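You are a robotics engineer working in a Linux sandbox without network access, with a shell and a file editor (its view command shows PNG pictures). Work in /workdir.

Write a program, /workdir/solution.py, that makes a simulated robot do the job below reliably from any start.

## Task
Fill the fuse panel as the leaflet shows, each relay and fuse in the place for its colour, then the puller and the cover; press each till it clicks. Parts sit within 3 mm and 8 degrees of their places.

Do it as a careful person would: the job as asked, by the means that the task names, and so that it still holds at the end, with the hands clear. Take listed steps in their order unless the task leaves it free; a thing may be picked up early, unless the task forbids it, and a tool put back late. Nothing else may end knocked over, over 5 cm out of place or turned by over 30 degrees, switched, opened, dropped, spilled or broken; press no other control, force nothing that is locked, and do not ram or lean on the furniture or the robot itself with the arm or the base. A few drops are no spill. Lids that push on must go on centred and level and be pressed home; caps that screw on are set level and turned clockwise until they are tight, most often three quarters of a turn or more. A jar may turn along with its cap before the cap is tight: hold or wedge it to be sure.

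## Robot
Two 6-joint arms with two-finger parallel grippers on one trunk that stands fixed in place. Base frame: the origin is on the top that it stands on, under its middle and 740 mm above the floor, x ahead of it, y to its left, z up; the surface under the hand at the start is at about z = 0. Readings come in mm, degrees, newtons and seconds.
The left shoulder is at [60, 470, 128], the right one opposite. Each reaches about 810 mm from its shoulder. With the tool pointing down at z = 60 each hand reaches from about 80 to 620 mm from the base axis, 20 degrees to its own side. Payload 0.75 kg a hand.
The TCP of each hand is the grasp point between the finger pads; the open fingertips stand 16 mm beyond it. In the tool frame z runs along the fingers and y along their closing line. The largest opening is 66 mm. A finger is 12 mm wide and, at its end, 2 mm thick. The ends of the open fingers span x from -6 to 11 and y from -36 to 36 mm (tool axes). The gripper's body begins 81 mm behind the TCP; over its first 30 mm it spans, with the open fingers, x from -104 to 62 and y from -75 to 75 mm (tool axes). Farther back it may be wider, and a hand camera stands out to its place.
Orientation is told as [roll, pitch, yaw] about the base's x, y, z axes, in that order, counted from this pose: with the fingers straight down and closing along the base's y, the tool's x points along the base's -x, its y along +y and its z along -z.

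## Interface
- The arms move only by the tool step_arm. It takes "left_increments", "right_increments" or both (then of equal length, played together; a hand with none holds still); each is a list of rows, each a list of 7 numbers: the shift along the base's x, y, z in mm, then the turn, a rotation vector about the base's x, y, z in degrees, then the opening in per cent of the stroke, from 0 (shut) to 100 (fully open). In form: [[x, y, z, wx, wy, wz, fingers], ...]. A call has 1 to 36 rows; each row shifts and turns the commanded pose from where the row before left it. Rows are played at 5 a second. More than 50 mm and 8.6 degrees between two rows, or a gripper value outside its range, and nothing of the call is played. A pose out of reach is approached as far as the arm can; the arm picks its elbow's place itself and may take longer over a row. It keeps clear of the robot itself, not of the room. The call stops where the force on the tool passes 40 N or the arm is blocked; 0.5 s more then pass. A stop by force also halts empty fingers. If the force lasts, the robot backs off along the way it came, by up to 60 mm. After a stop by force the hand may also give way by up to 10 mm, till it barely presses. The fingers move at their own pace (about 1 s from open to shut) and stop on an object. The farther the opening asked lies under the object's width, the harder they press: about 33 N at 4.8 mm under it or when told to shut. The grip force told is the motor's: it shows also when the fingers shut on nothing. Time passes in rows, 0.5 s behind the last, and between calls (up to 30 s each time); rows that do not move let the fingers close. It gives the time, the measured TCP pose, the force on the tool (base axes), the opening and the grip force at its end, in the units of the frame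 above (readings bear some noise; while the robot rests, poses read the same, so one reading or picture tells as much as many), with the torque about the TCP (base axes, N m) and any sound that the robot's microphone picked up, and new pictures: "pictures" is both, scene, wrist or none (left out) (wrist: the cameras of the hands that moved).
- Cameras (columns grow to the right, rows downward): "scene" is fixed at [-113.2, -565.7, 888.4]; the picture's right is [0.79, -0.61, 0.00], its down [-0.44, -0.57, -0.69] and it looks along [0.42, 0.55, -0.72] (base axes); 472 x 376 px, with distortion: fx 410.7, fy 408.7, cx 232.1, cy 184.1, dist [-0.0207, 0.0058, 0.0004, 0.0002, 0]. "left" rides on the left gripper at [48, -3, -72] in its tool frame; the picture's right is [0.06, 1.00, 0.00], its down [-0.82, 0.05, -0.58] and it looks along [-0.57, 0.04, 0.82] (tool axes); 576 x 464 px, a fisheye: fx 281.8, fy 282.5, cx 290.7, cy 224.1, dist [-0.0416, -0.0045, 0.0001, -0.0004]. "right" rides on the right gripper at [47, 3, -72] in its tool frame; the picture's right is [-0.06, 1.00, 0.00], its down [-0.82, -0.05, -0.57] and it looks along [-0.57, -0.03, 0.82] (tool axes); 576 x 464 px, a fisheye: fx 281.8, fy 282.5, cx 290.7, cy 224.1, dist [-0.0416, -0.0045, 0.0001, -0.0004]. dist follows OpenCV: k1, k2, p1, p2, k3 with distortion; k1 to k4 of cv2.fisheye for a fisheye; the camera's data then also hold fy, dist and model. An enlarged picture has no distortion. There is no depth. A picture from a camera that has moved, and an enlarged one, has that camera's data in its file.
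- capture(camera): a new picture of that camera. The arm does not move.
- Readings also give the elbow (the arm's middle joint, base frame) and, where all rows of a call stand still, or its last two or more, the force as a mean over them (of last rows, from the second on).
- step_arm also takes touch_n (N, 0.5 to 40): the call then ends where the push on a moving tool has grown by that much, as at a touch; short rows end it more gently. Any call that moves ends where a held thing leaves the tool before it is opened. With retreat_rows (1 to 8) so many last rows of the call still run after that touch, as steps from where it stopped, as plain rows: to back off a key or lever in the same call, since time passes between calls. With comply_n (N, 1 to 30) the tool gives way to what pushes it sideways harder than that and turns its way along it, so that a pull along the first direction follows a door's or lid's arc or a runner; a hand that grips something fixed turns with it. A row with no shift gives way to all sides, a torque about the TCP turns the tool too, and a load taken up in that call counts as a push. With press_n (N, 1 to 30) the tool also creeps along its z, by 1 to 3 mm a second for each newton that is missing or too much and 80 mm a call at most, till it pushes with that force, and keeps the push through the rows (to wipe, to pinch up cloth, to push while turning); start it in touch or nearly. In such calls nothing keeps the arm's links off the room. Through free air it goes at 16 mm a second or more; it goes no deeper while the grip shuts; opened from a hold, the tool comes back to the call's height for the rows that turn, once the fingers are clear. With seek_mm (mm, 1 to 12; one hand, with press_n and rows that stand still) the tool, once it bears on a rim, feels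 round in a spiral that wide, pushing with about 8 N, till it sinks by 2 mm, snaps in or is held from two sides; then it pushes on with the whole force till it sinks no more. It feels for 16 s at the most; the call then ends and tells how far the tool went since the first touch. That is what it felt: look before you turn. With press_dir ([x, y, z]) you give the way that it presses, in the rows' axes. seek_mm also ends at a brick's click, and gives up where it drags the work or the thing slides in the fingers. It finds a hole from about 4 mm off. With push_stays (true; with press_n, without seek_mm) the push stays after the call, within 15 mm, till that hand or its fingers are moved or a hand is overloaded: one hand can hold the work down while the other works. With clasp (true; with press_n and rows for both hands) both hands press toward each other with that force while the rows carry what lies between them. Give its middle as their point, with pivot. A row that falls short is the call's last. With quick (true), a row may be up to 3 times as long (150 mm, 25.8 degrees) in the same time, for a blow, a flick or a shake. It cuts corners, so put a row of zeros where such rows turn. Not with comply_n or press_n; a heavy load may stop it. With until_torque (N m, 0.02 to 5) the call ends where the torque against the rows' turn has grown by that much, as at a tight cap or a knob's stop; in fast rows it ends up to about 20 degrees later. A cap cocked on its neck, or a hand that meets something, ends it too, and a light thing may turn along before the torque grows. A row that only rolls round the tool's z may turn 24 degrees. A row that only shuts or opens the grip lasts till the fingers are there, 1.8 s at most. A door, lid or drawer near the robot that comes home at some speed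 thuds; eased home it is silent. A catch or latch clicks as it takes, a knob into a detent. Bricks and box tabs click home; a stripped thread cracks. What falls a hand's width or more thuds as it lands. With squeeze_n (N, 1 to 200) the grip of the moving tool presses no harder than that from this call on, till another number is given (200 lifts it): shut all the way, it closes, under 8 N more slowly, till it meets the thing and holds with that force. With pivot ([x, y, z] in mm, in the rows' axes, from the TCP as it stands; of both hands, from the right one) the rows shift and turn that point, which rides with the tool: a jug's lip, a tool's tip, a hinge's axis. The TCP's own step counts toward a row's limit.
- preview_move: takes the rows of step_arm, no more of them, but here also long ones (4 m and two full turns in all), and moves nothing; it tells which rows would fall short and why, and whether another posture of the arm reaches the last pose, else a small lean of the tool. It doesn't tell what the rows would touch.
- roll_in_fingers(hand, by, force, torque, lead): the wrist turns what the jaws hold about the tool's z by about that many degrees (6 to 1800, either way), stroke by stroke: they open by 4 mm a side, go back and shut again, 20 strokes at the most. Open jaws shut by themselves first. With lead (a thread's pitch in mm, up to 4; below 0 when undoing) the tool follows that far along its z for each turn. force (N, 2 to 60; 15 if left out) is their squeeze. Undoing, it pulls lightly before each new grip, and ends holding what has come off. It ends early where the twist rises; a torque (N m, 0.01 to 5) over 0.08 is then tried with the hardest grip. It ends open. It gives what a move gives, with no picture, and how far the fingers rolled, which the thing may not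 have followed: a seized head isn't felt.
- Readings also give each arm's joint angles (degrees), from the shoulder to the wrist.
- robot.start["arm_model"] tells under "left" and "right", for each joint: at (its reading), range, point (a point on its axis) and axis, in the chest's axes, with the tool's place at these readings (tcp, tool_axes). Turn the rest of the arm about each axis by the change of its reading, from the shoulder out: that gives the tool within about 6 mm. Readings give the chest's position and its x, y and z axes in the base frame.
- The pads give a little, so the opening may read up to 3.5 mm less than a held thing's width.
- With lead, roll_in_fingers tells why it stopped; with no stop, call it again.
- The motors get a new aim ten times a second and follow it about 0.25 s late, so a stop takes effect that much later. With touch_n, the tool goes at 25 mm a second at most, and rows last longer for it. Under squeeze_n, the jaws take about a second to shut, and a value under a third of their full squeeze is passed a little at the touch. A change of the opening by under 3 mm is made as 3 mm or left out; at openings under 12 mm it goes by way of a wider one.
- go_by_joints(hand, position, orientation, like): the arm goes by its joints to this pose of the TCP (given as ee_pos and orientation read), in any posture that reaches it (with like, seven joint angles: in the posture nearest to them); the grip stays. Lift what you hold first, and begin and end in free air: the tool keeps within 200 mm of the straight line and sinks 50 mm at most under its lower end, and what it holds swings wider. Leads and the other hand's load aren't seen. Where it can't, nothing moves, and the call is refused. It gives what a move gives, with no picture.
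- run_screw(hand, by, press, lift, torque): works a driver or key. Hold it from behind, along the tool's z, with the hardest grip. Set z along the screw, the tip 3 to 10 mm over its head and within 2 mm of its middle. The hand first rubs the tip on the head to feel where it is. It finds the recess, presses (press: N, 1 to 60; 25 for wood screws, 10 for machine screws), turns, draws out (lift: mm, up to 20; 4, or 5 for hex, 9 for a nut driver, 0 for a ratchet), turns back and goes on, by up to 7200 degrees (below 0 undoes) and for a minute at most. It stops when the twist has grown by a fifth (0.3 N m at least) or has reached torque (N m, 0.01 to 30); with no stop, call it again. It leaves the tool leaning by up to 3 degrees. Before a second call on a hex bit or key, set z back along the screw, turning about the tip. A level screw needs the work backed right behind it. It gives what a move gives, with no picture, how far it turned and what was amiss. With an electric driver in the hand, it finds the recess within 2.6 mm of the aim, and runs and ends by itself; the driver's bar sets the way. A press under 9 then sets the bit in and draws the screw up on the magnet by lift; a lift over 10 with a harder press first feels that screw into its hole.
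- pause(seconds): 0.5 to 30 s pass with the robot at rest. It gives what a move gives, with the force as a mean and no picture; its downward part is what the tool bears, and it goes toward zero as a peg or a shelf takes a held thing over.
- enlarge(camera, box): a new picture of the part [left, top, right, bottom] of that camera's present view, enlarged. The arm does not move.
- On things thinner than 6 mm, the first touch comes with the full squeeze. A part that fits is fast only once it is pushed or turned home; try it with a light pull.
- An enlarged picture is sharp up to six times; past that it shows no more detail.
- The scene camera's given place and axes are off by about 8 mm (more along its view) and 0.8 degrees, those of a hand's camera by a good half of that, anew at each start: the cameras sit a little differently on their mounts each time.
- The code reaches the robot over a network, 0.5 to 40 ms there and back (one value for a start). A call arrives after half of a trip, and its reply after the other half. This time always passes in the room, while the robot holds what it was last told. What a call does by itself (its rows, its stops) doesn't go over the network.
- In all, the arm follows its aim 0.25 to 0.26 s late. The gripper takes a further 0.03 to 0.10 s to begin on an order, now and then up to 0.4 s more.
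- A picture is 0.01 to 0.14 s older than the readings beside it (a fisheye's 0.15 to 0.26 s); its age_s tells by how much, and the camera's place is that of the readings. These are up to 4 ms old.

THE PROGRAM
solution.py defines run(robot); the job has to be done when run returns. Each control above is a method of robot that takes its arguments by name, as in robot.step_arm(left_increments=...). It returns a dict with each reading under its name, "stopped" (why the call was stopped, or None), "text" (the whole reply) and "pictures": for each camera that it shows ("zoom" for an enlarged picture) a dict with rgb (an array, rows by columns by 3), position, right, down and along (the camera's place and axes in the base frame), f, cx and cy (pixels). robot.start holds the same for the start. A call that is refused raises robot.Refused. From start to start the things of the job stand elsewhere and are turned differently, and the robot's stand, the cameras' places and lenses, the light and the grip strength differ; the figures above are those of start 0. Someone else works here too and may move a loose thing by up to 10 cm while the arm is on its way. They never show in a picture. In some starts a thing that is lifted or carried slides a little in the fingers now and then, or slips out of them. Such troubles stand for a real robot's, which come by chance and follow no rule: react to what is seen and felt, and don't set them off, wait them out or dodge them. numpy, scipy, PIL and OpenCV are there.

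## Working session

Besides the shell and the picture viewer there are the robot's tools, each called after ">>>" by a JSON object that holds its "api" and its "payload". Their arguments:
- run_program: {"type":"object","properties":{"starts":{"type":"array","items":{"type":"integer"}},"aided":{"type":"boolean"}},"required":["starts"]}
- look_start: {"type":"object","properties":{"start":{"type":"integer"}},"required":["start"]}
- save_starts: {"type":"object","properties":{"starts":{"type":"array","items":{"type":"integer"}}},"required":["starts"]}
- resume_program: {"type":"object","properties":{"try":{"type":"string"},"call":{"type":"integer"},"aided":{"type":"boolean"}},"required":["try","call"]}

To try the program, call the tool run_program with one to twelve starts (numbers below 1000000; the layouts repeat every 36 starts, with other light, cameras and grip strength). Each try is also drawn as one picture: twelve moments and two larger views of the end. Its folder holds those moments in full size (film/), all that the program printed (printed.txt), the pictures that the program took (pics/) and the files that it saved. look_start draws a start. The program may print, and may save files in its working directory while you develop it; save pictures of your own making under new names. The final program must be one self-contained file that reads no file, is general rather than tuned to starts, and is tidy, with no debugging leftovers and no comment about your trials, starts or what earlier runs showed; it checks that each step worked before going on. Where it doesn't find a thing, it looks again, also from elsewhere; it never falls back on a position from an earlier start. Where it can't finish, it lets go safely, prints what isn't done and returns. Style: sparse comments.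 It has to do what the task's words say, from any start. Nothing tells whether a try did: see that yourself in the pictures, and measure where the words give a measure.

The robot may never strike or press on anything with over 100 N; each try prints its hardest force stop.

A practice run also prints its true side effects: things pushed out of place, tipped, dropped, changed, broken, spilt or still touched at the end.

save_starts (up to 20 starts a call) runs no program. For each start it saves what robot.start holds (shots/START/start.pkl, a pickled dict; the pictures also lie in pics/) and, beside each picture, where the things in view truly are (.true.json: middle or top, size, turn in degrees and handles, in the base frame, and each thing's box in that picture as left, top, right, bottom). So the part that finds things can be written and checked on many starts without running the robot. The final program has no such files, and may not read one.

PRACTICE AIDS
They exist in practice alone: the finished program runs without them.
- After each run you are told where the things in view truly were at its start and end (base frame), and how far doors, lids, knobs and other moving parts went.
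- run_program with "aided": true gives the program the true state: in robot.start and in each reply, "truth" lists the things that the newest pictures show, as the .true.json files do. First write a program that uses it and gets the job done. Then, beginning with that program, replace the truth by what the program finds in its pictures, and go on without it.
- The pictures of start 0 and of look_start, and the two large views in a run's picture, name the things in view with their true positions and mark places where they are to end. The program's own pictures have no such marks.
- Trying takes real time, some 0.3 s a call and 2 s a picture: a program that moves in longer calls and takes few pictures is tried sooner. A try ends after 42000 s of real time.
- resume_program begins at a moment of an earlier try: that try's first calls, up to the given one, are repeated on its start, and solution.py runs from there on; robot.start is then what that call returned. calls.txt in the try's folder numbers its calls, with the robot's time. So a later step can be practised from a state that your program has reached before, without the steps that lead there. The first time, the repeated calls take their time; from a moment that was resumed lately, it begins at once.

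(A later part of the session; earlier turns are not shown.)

View /workdir/v/a.jpg

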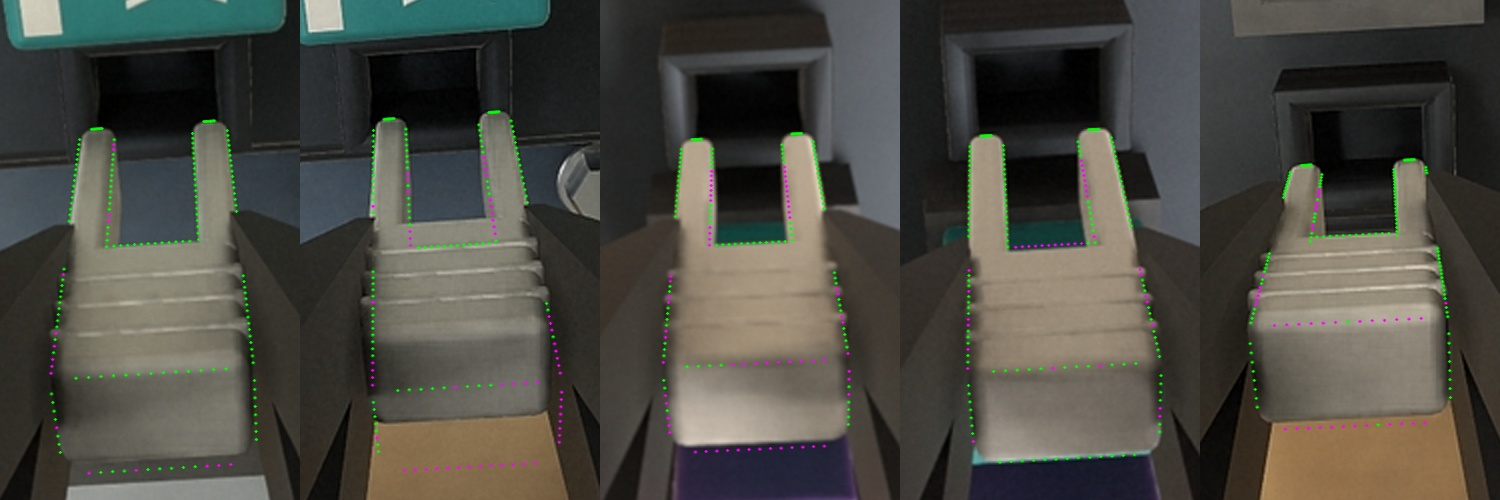

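```bash
cd /workdir; wc -l src/*; ls runs | tail -20
```

```text
   109 src/10_math.py
   263 src/20_fit.py
   132 src/30_shapes.py
   157 src/40_arm.py
   117 src/45_body.py
   108 src/50_scene.py
   146 src/55_map.py
   356 src/60_find.py
    55 src/70_plan.py
   216 src/75_grasp.py
   160 src/80_job.py
   293 src/90_work.py
  2112 total
016_start11
017_start11
018_start4
019_start0
019_start10
019_start11
019_start12
019_start13
019_start5
020_start0
020_start11
021_start0
021_start11
021_start13
022_start1
022_start11
022_start13
022_start2
022_start3
022_start4
```

```bash
cd /workdir; cat src/10_math.py src/20_fit.py src/30_shapes.py
```

```text
"""Fills the fuse panel: relays, fuses, puller, cover.

One hand lifts a part off the bench, the other takes it over by its top and plugs it in. All places
come from the hand cameras, by fitting the known shapes to the edges in their pictures.
Units: mm, radians, N. A pose is a 4 x 4 matrix; a twist is (shift, rotation vector).
"""
import contextlib
import functools
import itertools

import cv2
import numpy as np
from scipy.linalg import block_diag
from scipy.spatial import ConvexHull
from scipy.spatial.transform import Rotation

HANDS = ('left', 'right')
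DEG = np.pi / 180
EX, EY, EZ = np.eye(3)


class Trouble(Exception):
    """A step did not work out and may be tried again."""


class Unfinished(Exception):
    """The job cannot be finished."""


# ---------------------------------------------------------------- poses

def unit(v):
    v = np.asarray(v, float)
    return v / (np.linalg.norm(v, axis=-1, keepdims=True) + 1e-12)


def cross_matrix(v):
    return np.array([[0, -v[2], v[1]], [v[2], 0, -v[0]], [-v[1], v[0], 0]])


def rot(w):
    angle = np.sqrt(np.dot(w, w))
    if angle < 1e-12:
        return np.eye(3)
    k = cross_matrix(np.asarray(w) / angle)
    return np.eye(3) + np.sin(angle) * k + (1 - np.cos(angle)) * k @ k


def rotvec(r):
    v = np.array([r[2, 1] - r[1, 2], r[0, 2] - r[2, 0], r[1, 0] - r[0, 1]]) / 2
    sin, cos = np.sqrt(v @ v), (np.trace(r) - 1) / 2
    if cos < -0.99:
        return Rotation.from_matrix(r).as_rotvec()
    return v * np.arctan2(sin, cos) / sin if sin > 1e-12 else v


def pose(r=None, p=(0, 0, 0)):
    t = np.eye(4)
    t[:3, 3] = p
    if r is not None:
        t[:3, :3] = r
    return t


def shift(x=0.0, y=0.0, z=0.0):
    return pose(p=(x, y, z))


def turn(axis, degrees):
    return pose(rot(np.asarray(axis) * degrees * DEG))


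def inv(t):
    return pose(t[:3, :3].T, -t[:3, :3].T @ t[:3, 3])


def apply(t, points):
    return np.asarray(points, float) @ t[:3, :3].T + t[:3, 3]


def from_twist(d):
    return pose(rot(d[3:]), d[:3])


def twist(t):
    return np.r_[t[:3, 3], rotvec(t[:3, :3])]


def adjoint(t):
    """Carries a twist from the frame t into its parent."""
    r = t[:3, :3]
    return np.block([[r, cross_matrix(t[:3, 3]) @ r], [np.zeros((3, 3)), r]])


def axes(z, x):
    """The rotation with this z and an x as near as may be to the given one."""
    z = unit(z)
    x = unit(x - z * np.dot(x, z))
    return np.c_[x, np.cross(z, x), z]


def spread(mm, degrees):
    return np.diag(np.r_[np.broadcast_to(mm, 3), np.broadcast_to(degrees, 3) * DEG] ** 2)


def lean(direction, target=EZ):
    return np.arccos(np.clip(np.dot(direction, target), -1, 1)) / DEG


# ---------------------------------------------------------------- pictures and shape fitting

class View:
    """A picture with its lens, and the pose at which the camera is believed to have stood."""

    def __init__(self, picture, at=None, gain=1.0):
        self.rgb = picture['rgb']
        self.f = np.array([picture['f'], picture.get('fy', picture['f'])], float)
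        self.c = np.array([picture['cx'], picture['cy']], float) - 0.5
        self.k = picture['dist'] if picture.get('model') == 'fisheye' else None
        u, _, vt = np.linalg.svd(np.c_[picture['right'], picture['down'], picture['along']])
        self.told = pose(u @ vt, picture['position'])
        self.at = self.told if at is None else at
        self.size = np.array(self.rgb.shape[1::-1])
        self.smooth = cv2.GaussianBlur((self.rgb * gain).astype(np.float32), (0, 0), 0.7)

    def tones(self):
        """Hue, saturation and value, with light and glare evened out by the look of the bench nearby."""
        small = cv2.resize(self.smooth, None, fx=1 / 6, fy=1 / 6, interpolation=cv2.INTER_AREA)
        hue, sat, value = hsv(small)
        wood = ((hue > 24) & (hue < 55) & (sat > 0.32) & (sat < 0.58) & (value > 0.3))[..., None].astype(np.float32)
        sums = cv2.GaussianBlur(np.concatenate([small * wood, wood], -1), (0, 0), self.f[0] / 48)
        gain = (BENCH * (sums[..., 3:] + 0.02) / (sums[..., :3] + 0.02 * BENCH)).astype(np.float32)
        return hsv(self.smooth * cv2.resize(gain, tuple(self.size)))

    def bend(self, angle):
        a2, k = angle * angle, self.k
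        return 1 + a2 * (k[0] + a2 * (k[1] + a2 * (k[2] + a2 * k[3])))

    def project(self, points):
        v = apply(inv(self.at), points)
        if self.k is None:
            return v[..., :2] / np.maximum(v[..., 2:], 1e-3) * self.f + self.c
        r = np.hypot(v[..., 0], v[..., 1]) + 1e-9
        angle = np.minimum(np.arctan2(r, v[..., 2]), 1.5)
        return v[..., :2] * (angle * self.bend(angle) / r)[..., None] * self.f + self.c

    def rays(self, pixels):
        m = (np.asarray(pixels, float) - self.c) / self.f
        if self.k is None:
            v = unit(np.concatenate([m, np.ones_like(m[..., :1])], -1))
        else:
            angle = r = np.hypot(m[..., 0], m[..., 1]) + 1e-9
            for _ in range(5):
                angle = r / self.bend(angle)
            v = np.concatenate([m * (np.sin(angle) / r)[..., None], np.cos(angle)[..., None]], -1)
        return v @ self.at[:3, :3].T

    def ground(self, pixels, z=0.0):
        v = self.rays(pixels)
        return self.at[:3, 3] + v * (z - self.at[2, 3]) / np.minimum(v[..., 2:], -1e-3)

    def holds(self, pixels, margin=3):
        ok = ((pixels >= margin) & (pixels <= self.size - 1 - margin)).all(-1)
        if self.k is not None:
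            ok &= np.linalg.norm(pixels - self.c, axis=-1) < self.size[0] / 2 - 8 - margin
        return ok

    def sample(self, image, pixels):
        grid = pixels.reshape(len(pixels), -1, 2).astype(np.float32)
        values = cv2.remap(image, grid, None, cv2.INTER_LINEAR, borderMode=cv2.BORDER_REPLICATE)
        return values.reshape(pixels.shape[:-1] + image.shape[2:])


def box(x, y, z):
    """Lower and upper corner; each span is (from, to), or a width about zero."""
    return np.array([(-s / 2, s / 2) if np.isscalar(s) else sorted(s) for s in (x, y, z)], float).T


def corners(b):
    return np.array(list(itertools.product(*b.T)))


def box_planes(b):
    return np.r_[np.c_[-np.eye(3), b[0]], np.c_[np.eye(3), -b[1]]]


def placed(t, solids):
    """Convex solids are arrays of planes (normal, offset), negative inside."""
    back = inv(t)
    return [planes @ back for planes in solids]


def hidden(points, eye, solids):
    out = np.zeros(len(points), bool)
    for planes in solids:
        start = points @ planes[:, :3].T + planes[:, 3]
        slope = planes[:, :3] @ eye + planes[:, 3] - start
        at = -start / np.where(np.abs(slope) < 1e-9, 1e-9, slope)
        enter = np.where(slope < 0, at, 0).max(1)
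        out |= np.maximum(enter, 0) < np.minimum(np.where(slope < 0, 1, at).min(1), 1)
    return out


class Shape:
    """Boxes, and points along those edges that show in pictures."""

    def __init__(self):
        self.boxes, self.solids, self.points, self.roughness = [], [], np.zeros((0, 15)), 0.04

    def line(self, a, b, n1, n2, step, radius=0.0, weight=1.0, bright=0):
        """An edge between faces n1 and n2; bright tells whether face n1 is the lighter side."""
        a, b = np.asarray(a, float), np.asarray(b, float)
        length = np.linalg.norm(b - a)
        n = max(1, round(length / step))
        end = min(0.3, (radius + 0.4) / length)
        s = end + (1 - 2 * end) * (np.arange(n) + 0.5) / n
        rest = np.r_[(b - a) / length, n1, n2, radius, weight, bright]
        self.points = np.r_[self.points, np.c_[a + s[:, None] * (b - a), np.tile(rest, (n, 1))]]

    def add(self, b, step=0.0, radius=0.0, weight=1.0, bright=0, rim=None, sides=True, foot=True):
        """A box; with a step also its edges: the upper rim, the upright sides, the foot."""
        self.boxes.append(b)
        self.solids.append(box_planes(b + [[0.1 + 0.3 * radius], [-0.1 - 0.3 * radius]]))
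        if not step:
            return
        for (i, j, k), si, sj in itertools.product(((2, 0, 1), (2, 1, 0), (0, 1, 2)), (0, 1), (0, 1)):
            if (i == 0 and not sides) or (i == 2 and si == 0 and not foot) or (i == 2 and si == 1 and rim is False):
                continue
            ends = b.copy()
            ends[:, i], ends[:, j] = b[si, i], b[sj, j]
            n1, n2 = np.eye(3)[i] * (2 * si - 1), np.eye(3)[j] * (2 * sj - 1)
            self.line(*ends, n1, n2, step, radius, weight, bright if i == 2 and si else 0)

    def mark(self, x, y, z, step, weight=1.0, bright=1):
        """A rectangle printed on a face that looks along z."""
        ring = np.array([[x[0], y[0], z], [x[1], y[0], z], [x[1], y[1], z], [x[0], y[1], z]])
        for a, b in zip(ring, np.roll(ring, -1, 0)):
            self.line(a, b, EZ, unit(unit(np.cross(b - a, EZ)) * 0.01 + EZ), step, 0, weight, bright)

    def join(self, other, offset, weight):
        """Takes in another shape, with fewer of its edge points and none at or under its foot."""
        points = other.points[other.points[:, 2] > 1][::3].copy()
        points[:, :3] += offset
        points[:, 13] *= weight
        self.points, self.solids = np.r_[self.points, points], self.solids + placed(shift(*offset), other.solids)

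    def outline(self, eye):
        """The edge points that face the eye, their directions, outward sides, weights and row numbers."""
        p, t, n1, n2, (radius, weight, bright) = *np.split(self.points[:, :12], 4, 1), self.points[:, 12:].T
        sight = unit(eye - p)
        f1, f2 = (sight * n1).sum(1), (sight * n2).sum(1)
        crease = np.minimum(f1, f2) > 0.08
        out = unit(np.cross(t, sight))
        away = np.where(crease[:, None], n2 - n1, n1 + n2)
        out *= np.sign((out * away).sum(1))[:, None]
        p = p + radius[:, None] * (np.where(crease[:, None], unit(n1 + n2), out) - n1 - n2)
        weight = weight * np.where(crease & (radius > 0), 0.5, 1)
        keep = (np.maximum(f1, f2) > 0.08) & (np.abs((sight * t).sum(1)) < 0.97)
        keep = np.flatnonzero(keep)
        keep = keep[~hidden(p[keep], eye, self.solids)]
        return p[keep], t[keep], out[keep], weight[keep], (bright * (f1 > 0.08))[keep], keep


def edge_profiles(shape, at, view, screens, reach):
    """For each visible edge point: edge strength across it, and how a twist of the shape moves it (px)."""
    eye = view.at[:3, 3]
    p, t, out, weight, bright, index = shape.outline(apply(inv(at), eye))
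    world = apply(at, p)
    u = view.project(world)
    keep = view.holds(u) & ~hidden(world, eye, screens)
    p, t, out, weight, bright, index, world, u = (a[keep] for a in (p, t, out, weight, bright, index, world, u))
    if len(p) < 4:
        return None
    slope = np.stack([view.project(world + 0.05 * at[:3, i]) - u for i in range(3)], -1) / 0.05
    along = unit(np.einsum('nij,nj->ni', slope, t))
    normal = along[:, ::-1] * [1, -1]
    normal *= np.sign(np.einsum('ni,nij,nj->n', normal, slope, out))[:, None]
    pull = np.einsum('ni,nij->nj', normal, slope)
    offsets = np.arange(-2 * reach - 2, 2 * reach + 2.1) / 2
    line = u[:, None] + offsets[None, :, None] * normal[:, None]
    colour = sum(view.sample(view.smooth, line + s * along[:, None]) for s in (-2, -1, 0, 1, 2)) / 5
    step = (colour[:, :-4] - colour[:, 4:]) / (cv2.blur(colour, (25, 1))[:, 2:-2] + 25)
    strength = np.linalg.norm(step, axis=-1) * np.where(bright[:, None] * step.sum(-1) < 0, 0.1, 1)
    strength *= view.holds(line[:, 2:-2], 1)
    return dict(strength=strength, jac=np.c_[pull, np.cross(p, pull)], weight=weight, u=u, normal=normal,
                index=index)


def ridges(strength, floor):
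    """Sub-pixel offsets of the local maxima, and how much each counts as an edge."""
    a, b, c = strength[:, :-2], strength[:, 1:-1], strength[:, 2:]
    peak = (b > a) & (b >= c) & (b > floor)
    offset = np.arange(b.shape[1]) - (b.shape[1] - 1) / 2 + np.clip((c - a) / (4 * b - 2 * a - 2 * c + 1e-9), -.5, .5)
    return offset / 2, np.where(peak, b / (b + 4 * floor), 0)


def search(strength, jac, weight, cov, offset, floor, rng):
    """The twist that lays most points on edges, by sampling from cov and narrowing down."""
    worth = ridges(strength, floor)[1].astype(np.float32)
    middle, rows = (worth.shape[1] - 1) / 2, np.arange(len(worth))[None] * (worth.shape[1] + 2)
    info, mean = np.linalg.inv(cov), -offset
    for count in (3000, 1200, 800, 600, 600):
        width = np.clip(0.25 * np.median(np.sqrt(np.einsum('ni,ij,nj->n', jac, cov, jac))), 0.8, 4)
        soft = np.zeros_like(worth)
        for s in range(-int(4 * width), int(4 * width) + 1):
            moved = np.roll(np.pad(worth, ((0, 0), (20, 20))), s, 1)[:, 20:-20]
            soft = np.maximum(soft, moved * np.float32(np.exp(-(s / 2 / width) ** 2 / 2)))
        soft = np.pad(soft, ((0, 0), (1, 1))).ravel()
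        d = mean + rng.standard_normal((count, 6)) @ np.linalg.cholesky(cov).T
        cols = np.clip(np.rint(2 * d @ jac.T + middle).astype(int), -1, worth.shape[1]) + 1
        score = soft[rows + cols] @ weight / weight.sum()
        score -= 0.002 * np.einsum('ni,ij,nj->n', d + offset, info, d + offset)
        best = d[np.argsort(-score)[:25]]
        mean = best[:5].mean(0)
        cov = 0.8 * (best - mean).T @ (best - mean) / len(best) + 0.05 * cov
    return mean


class Fit:
    """Moves a shape from a guess, uncertain by cov in its own frame, onto the edges in the views."""

    def __init__(self, shape, guess, cov, views, screens=(), floor=0.04, searches=2):
        rng = np.random.default_rng(0)
        self.at, self.share, self.count, self.support, self.score, self.cov = guess, 0.0, 0, -np.inf, 0.0, cov
        info, self.swell = block_diag(np.linalg.inv(cov), shape.roughness ** -2), 0.0
        for stage in range(searches + 4):
            offset = twist(inv(guess) @ self.at)
            reach = 5
            if stage < searches:
                scale = 1 if stage == 0 else 0.12
                seen = self.profiles(shape, views, screens, 1)
                if seen is None:
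                    return
                sway = np.sqrt(np.einsum('ni,ij,nj->n', seen['jac'], cov * scale, seen['jac']))
                reach = int(np.clip(2.5 * np.percentile(sway, 80), 6, 70))
            seen = self.profiles(shape, views, screens, reach)
            if seen is None:
                return
            if stage < searches:
                few = [seen[key][::1 + len(seen['u']) // 400] for key in ('strength', 'jac', 'weight')]
                d = search(*few, cov * scale, offset * (stage == 0), floor, rng)
            else:
                d = self.refine(seen, floor, info, offset, (2.5, 2, 1.5) if stage == searches else (1.2, 0.9, 0.7))
            self.at = self.at @ from_twist(d)

    def refine(self, seen, floor, info, offset, widths):
        """The twist onto the nearest edges; a seventh unknown lets the whole outline seem a little wider or slimmer."""
        where, worth = ridges(seen['strength'], floor)
        weight, per_mm = seen['weight'], np.linalg.norm(seen['jac'][:, :3], axis=1)
        jac, offset = np.c_[seen['jac'], per_mm], np.r_[offset, 0]
        d, rows = np.r_[np.zeros(6), self.swell], np.arange(len(jac))
        for width in widths:
            gap = where - (jac @ d)[:, None]
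            pick = np.argmax(worth * np.exp(-(gap / (1.5 * width)) ** 2 / 2), 1)
            miss, found = gap[rows, pick], worth[rows, pick]
            w = weight * found / (1 + (miss / width) ** 2) ** 2 / (1 + (0.1 * per_mm) ** 2)
            normal = jac.T * w @ jac + info
            d = d + np.linalg.solve(normal, jac.T @ (w * miss) - info @ (offset + d))
        good = (np.abs(miss) < np.maximum(1.2, 0.22 * per_mm)) & (found > 0)
        self.share, self.count = weight[good].sum() / weight.sum(), int(good.sum())
        self.score = (weight * found * np.exp(-miss ** 2 / 2)).sum() / weight.sum()
        self.support, self.swell = (self.score - 0.2) * weight.sum(), d[6]
        self.cov, self.seen = np.linalg.inv(normal)[:6, :6], dict(seen, good=good)
        return d[:6]

    def profiles(self, shape, views, screens, reach):
        parts = [edge_profiles(shape, self.at, view, screens, reach) for view in views]
        parts = [dict(p, view=np.full(len(p['u']), i)) for i, p in enumerate(parts) if p]
        return {key: np.concatenate([p[key] for p in parts]) for key in parts[0]} if parts else None


# ---------------------------------------------------------------- shapes

FINGER = np.array([  # corners of the finger on the tool's +y side, with the jaws shut
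    [8.1, 0, 16], [-1.9, 0, 16], [8.1, 1.7, 16], [-1.9, 1.7, 16], [16.6, 23, -29], [-18, 23, -29],
    [17.5, 4.5, -35], [-25.5, 5.5, -50], [-25.5, 26, -50]])
KNUCKLE = np.array([[x, y, z] for x, z in ((17.5, -35), (29, -44), (28, -56), (21, -76), (-21, -76), (-25.5, -50))
                    for y in (4.5, 26)])
FINGER_PLANES = [np.unique(ConvexHull(p).equations.round(4), axis=0) for p in (FINGER, KNUCKLE)]
PALM = [box((-37, 32), 150, (-97, -75)), box((-113, -37), 48, (-137, -85)), box((32, 64), 24, (-93, -68)),
        box((-37, 35), 80, (-225, -97))]


def finger_solids(opening):
    return [(planes @ shift(y=-opening / 2)) * [1, side, 1, 1] for planes in FINGER_PLANES for side in (1, -1)]


def finger_shape(opening):
    shape = Shape()
    for side in (-1, 1):
        def at(x, y, z):
            return x, side * (y + opening / 2), z
        inner, near, outer, far = -side * EY, unit([1, 0, .19]), unit([0, side, .48]), unit([-1, 0, .36])
        shape.line(at(8.1, 1.7, 16), at(13.74, 16, -14), near, outer, 1)
        shape.line(at(-1.9, 0, 16), at(-16.3, 4.1, -24), inner, far, 1.5)
        shape.line(at(8.1, 0, 16), at(-1.9, 0, 16), inner, EZ, 0.7)
        shape.line(at(8.1, 0, 16), at(8.1, 1.7, 16), near, EZ, 0.3)
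        shape.line(at(8.1, 0, 16), at(15.6, 4.55, -24), inner, near, 2, weight=0.3)
    return shape


PLATE, LEDGE, DECK, SOCKET_TOP = 6.3, 24.3, 32.8, 45.3
FUSE_COLOURS = ('orange', 'yellow', 'blue', 'green', 'red', 'yellow', 'orange', 'green')
SOCKETS = ([('cube', colour, 28, y) for colour, y in (('black', 72.5), ('grey', 33.5), ('black', -6.5))]
           + [('slim', 'purple', 28, -38), ('slim', 'teal', 28, -63)]
           + [('fuse', colour, -26, 77 - 22 * i) for i, colour in enumerate(FUSE_COLOURS)]
           + [('puller', 'white', 28, -85)])
SOCKET_SIZE = {'cube': (32, 32), 'slim': (27, 18.5), 'fuse': (34, 13), 'puller': (19.8, 14)}


def panel_shape():
    """Origin on the bench under its middle, x towards the relays, y towards the first socket."""
    shape = Shape()
    for kind, _, x, y in SOCKETS:
        shape.add(box(*SOCKET_SIZE[kind], (DECK, SOCKET_TOP)) + [x, y, 0], 3.5, sides=False, foot=False,
                  bright=int(kind != 'puller'), weight=0.3 if kind == 'puller' else 1)
        if kind == 'fuse':
            shape.mark((-59.2, -46.9), (y - 9.67, y + 9.67), DECK, 3.5, weight=1.5)
    shape.add(box(126, 194, (LEDGE, DECK)), 8, 1, weight=0.3, sides=False, foot=False)
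    shape.add(box(133, 203, (PLATE, LEDGE)), 8, 1, weight=0.3, foot=False)
    shape.add(box(132, 251.7, (0, PLATE)), 8, weight=0.4, sides=False, foot=False)
    return shape


HEIGHT = {'cube': 26.0, 'slim': 26.0, 'fuse': 21.6, 'puller': 42.0, 'cover': 75.7}
BODY = {'cube': box(28, 28, (0, 26)), 'slim': box(23, 15.3, (0, 26)), 'fuse': box(29.2, 7.7, (0, 21.6)),
        'puller': box(13.2, 8, (0, 42))}
KEYED = {'cube': ((-12.6, -9.4), (-13, 13)), 'slim': ((-10.2, -7.4), (-6.4, 6.4))}  # the stripe on a relay's top
BLADE = 11.5
BLADES = {  # middle, and size along x and y
    'cube': ((8.7, 0, 0.8, 6.4), (-7.2, 0, 6.4, 0.8), (0, 8.7, 6.4, 0.8), (0, -8.7, 6.4, 0.8)),
    'slim': ((7.3, 0, 0.8, 6.4), (0.5, 0, 0.8, 6.4), (-7, 4.3, 4.8, 0.8), (-7, -4.3, 4.8, 0.8)),
    'fuse': ((8.15, 0, 8.1, 0.8), (-8.15, 0, 8.1, 0.8)), 'puller': ()}


def part_shape(kind, step=1.2):
    """Origin in the middle of the body's foot; seated, its axes are the panel's."""
    shape = Shape()
    if kind == 'fuse':
        shape.add(box(29.2, 7.7, (0, 18)), step, 0.5, rim=False)
        shape.add(box(29.2, 8.9, (18, 21.6)), step, 0.5)
    elif kind == 'puller':
        shape.roughness = 0.25
        shape.add(box(13.15, 8.15, (24, 42)), 1, 1, foot=False)
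        for side in (-1, 1):
            shape.add(box((3.5 * side, 6.6 * side), 7.8, (0, 24)), step, 0.6, rim=False, foot=False)
            shape.line([-3.5, 4 * side, 24], [3.5, 4 * side, 24], -EZ, side * EY, 0.6, weight=1.5)
            shape.line([6.6 * side, -3.9, 0], [6.6 * side, 3.9, 0], -EZ, side * EX, 0.6, 0.6, 2)
            for face in (-1, 1):
                shape.line([3.7 * side, 3.9 * face, 0], [6.4 * side, 3.9 * face, 0], -EZ, face * EY, 0.3, 0.6, 2)
    else:
        shape.add(BODY[kind], step, 1)
    if kind in KEYED:
        shape.mark(*KEYED[kind], HEIGHT[kind], step, bright=0)
    for x, y, wide, deep in BLADES[kind]:
        shape.add(box(wide, deep, (1.5 - BLADE, 0)) + [x, y, 0], step * 1.5, weight=0.5, rim=False, foot=False)
        along = EX * (wide > deep) + EY * (wide < deep)
        tip, half, face = np.array([x, y, -BLADE]), along * (max(wide, deep) / 2 - 1.3), np.cross(along, EZ)
        for side in (face, -face):
            shape.line(tip - half + 0.2 * side, tip + half + 0.2 * side, -EZ, side, step, weight=0.5)
    return shape


def plain_shape(b, step, radius):
    shape = Shape()
    shape.add(b, step, radius)
    return shape


HANDLE = box(15.7, 69.8, (58.2, 75.4))


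def cover_shape():
    """The inner edge of its foot shows through the top."""
    shape = plain_shape(box(132, 202, (0, 58.2)), 4, 1)
    shape.solids.clear()
    shape.mark((-63.3, 63.3), (-98.4, 98.4), 0, 4)
    shape.add(HANDLE, 1.5, 1)
    return shape


SHAPES = dict({kind: part_shape(kind) for kind in BODY}, panel=panel_shape(), cover=cover_shape(),
              carrier=plain_shape(box(168, 100, (0, 16)), 4, 0))
BARE = {kind: plain_shape(b, 1.2, 0.5 if kind == 'fuse' else 1) for kind, b in BODY.items()}


class Thing:
    """One that is not sure is only a patch of its colour so far."""

    def __init__(self, kind, colour, at, sure=True):
        self.kind, self.colour, self.at, self.sure, self.shape = kind, colour, at, sure, SHAPES[kind]
        self.merit, self.fresh, self.sights, self.shunned = 0.0, False, [], []

    def __str__(self):
        return f'{self.colour} {self.kind}'

    def blocks(self):
        if not self.sure:
            return [(shift(*self.middle()), box(36, 36, HEIGHT[self.kind] + 4))]
        return [(self.at, b) for b in self.shape.boxes]

    def middle(self):
        return apply(self.at, BODY.get(self.kind, self.shape.boxes[0]).mean(0))
```

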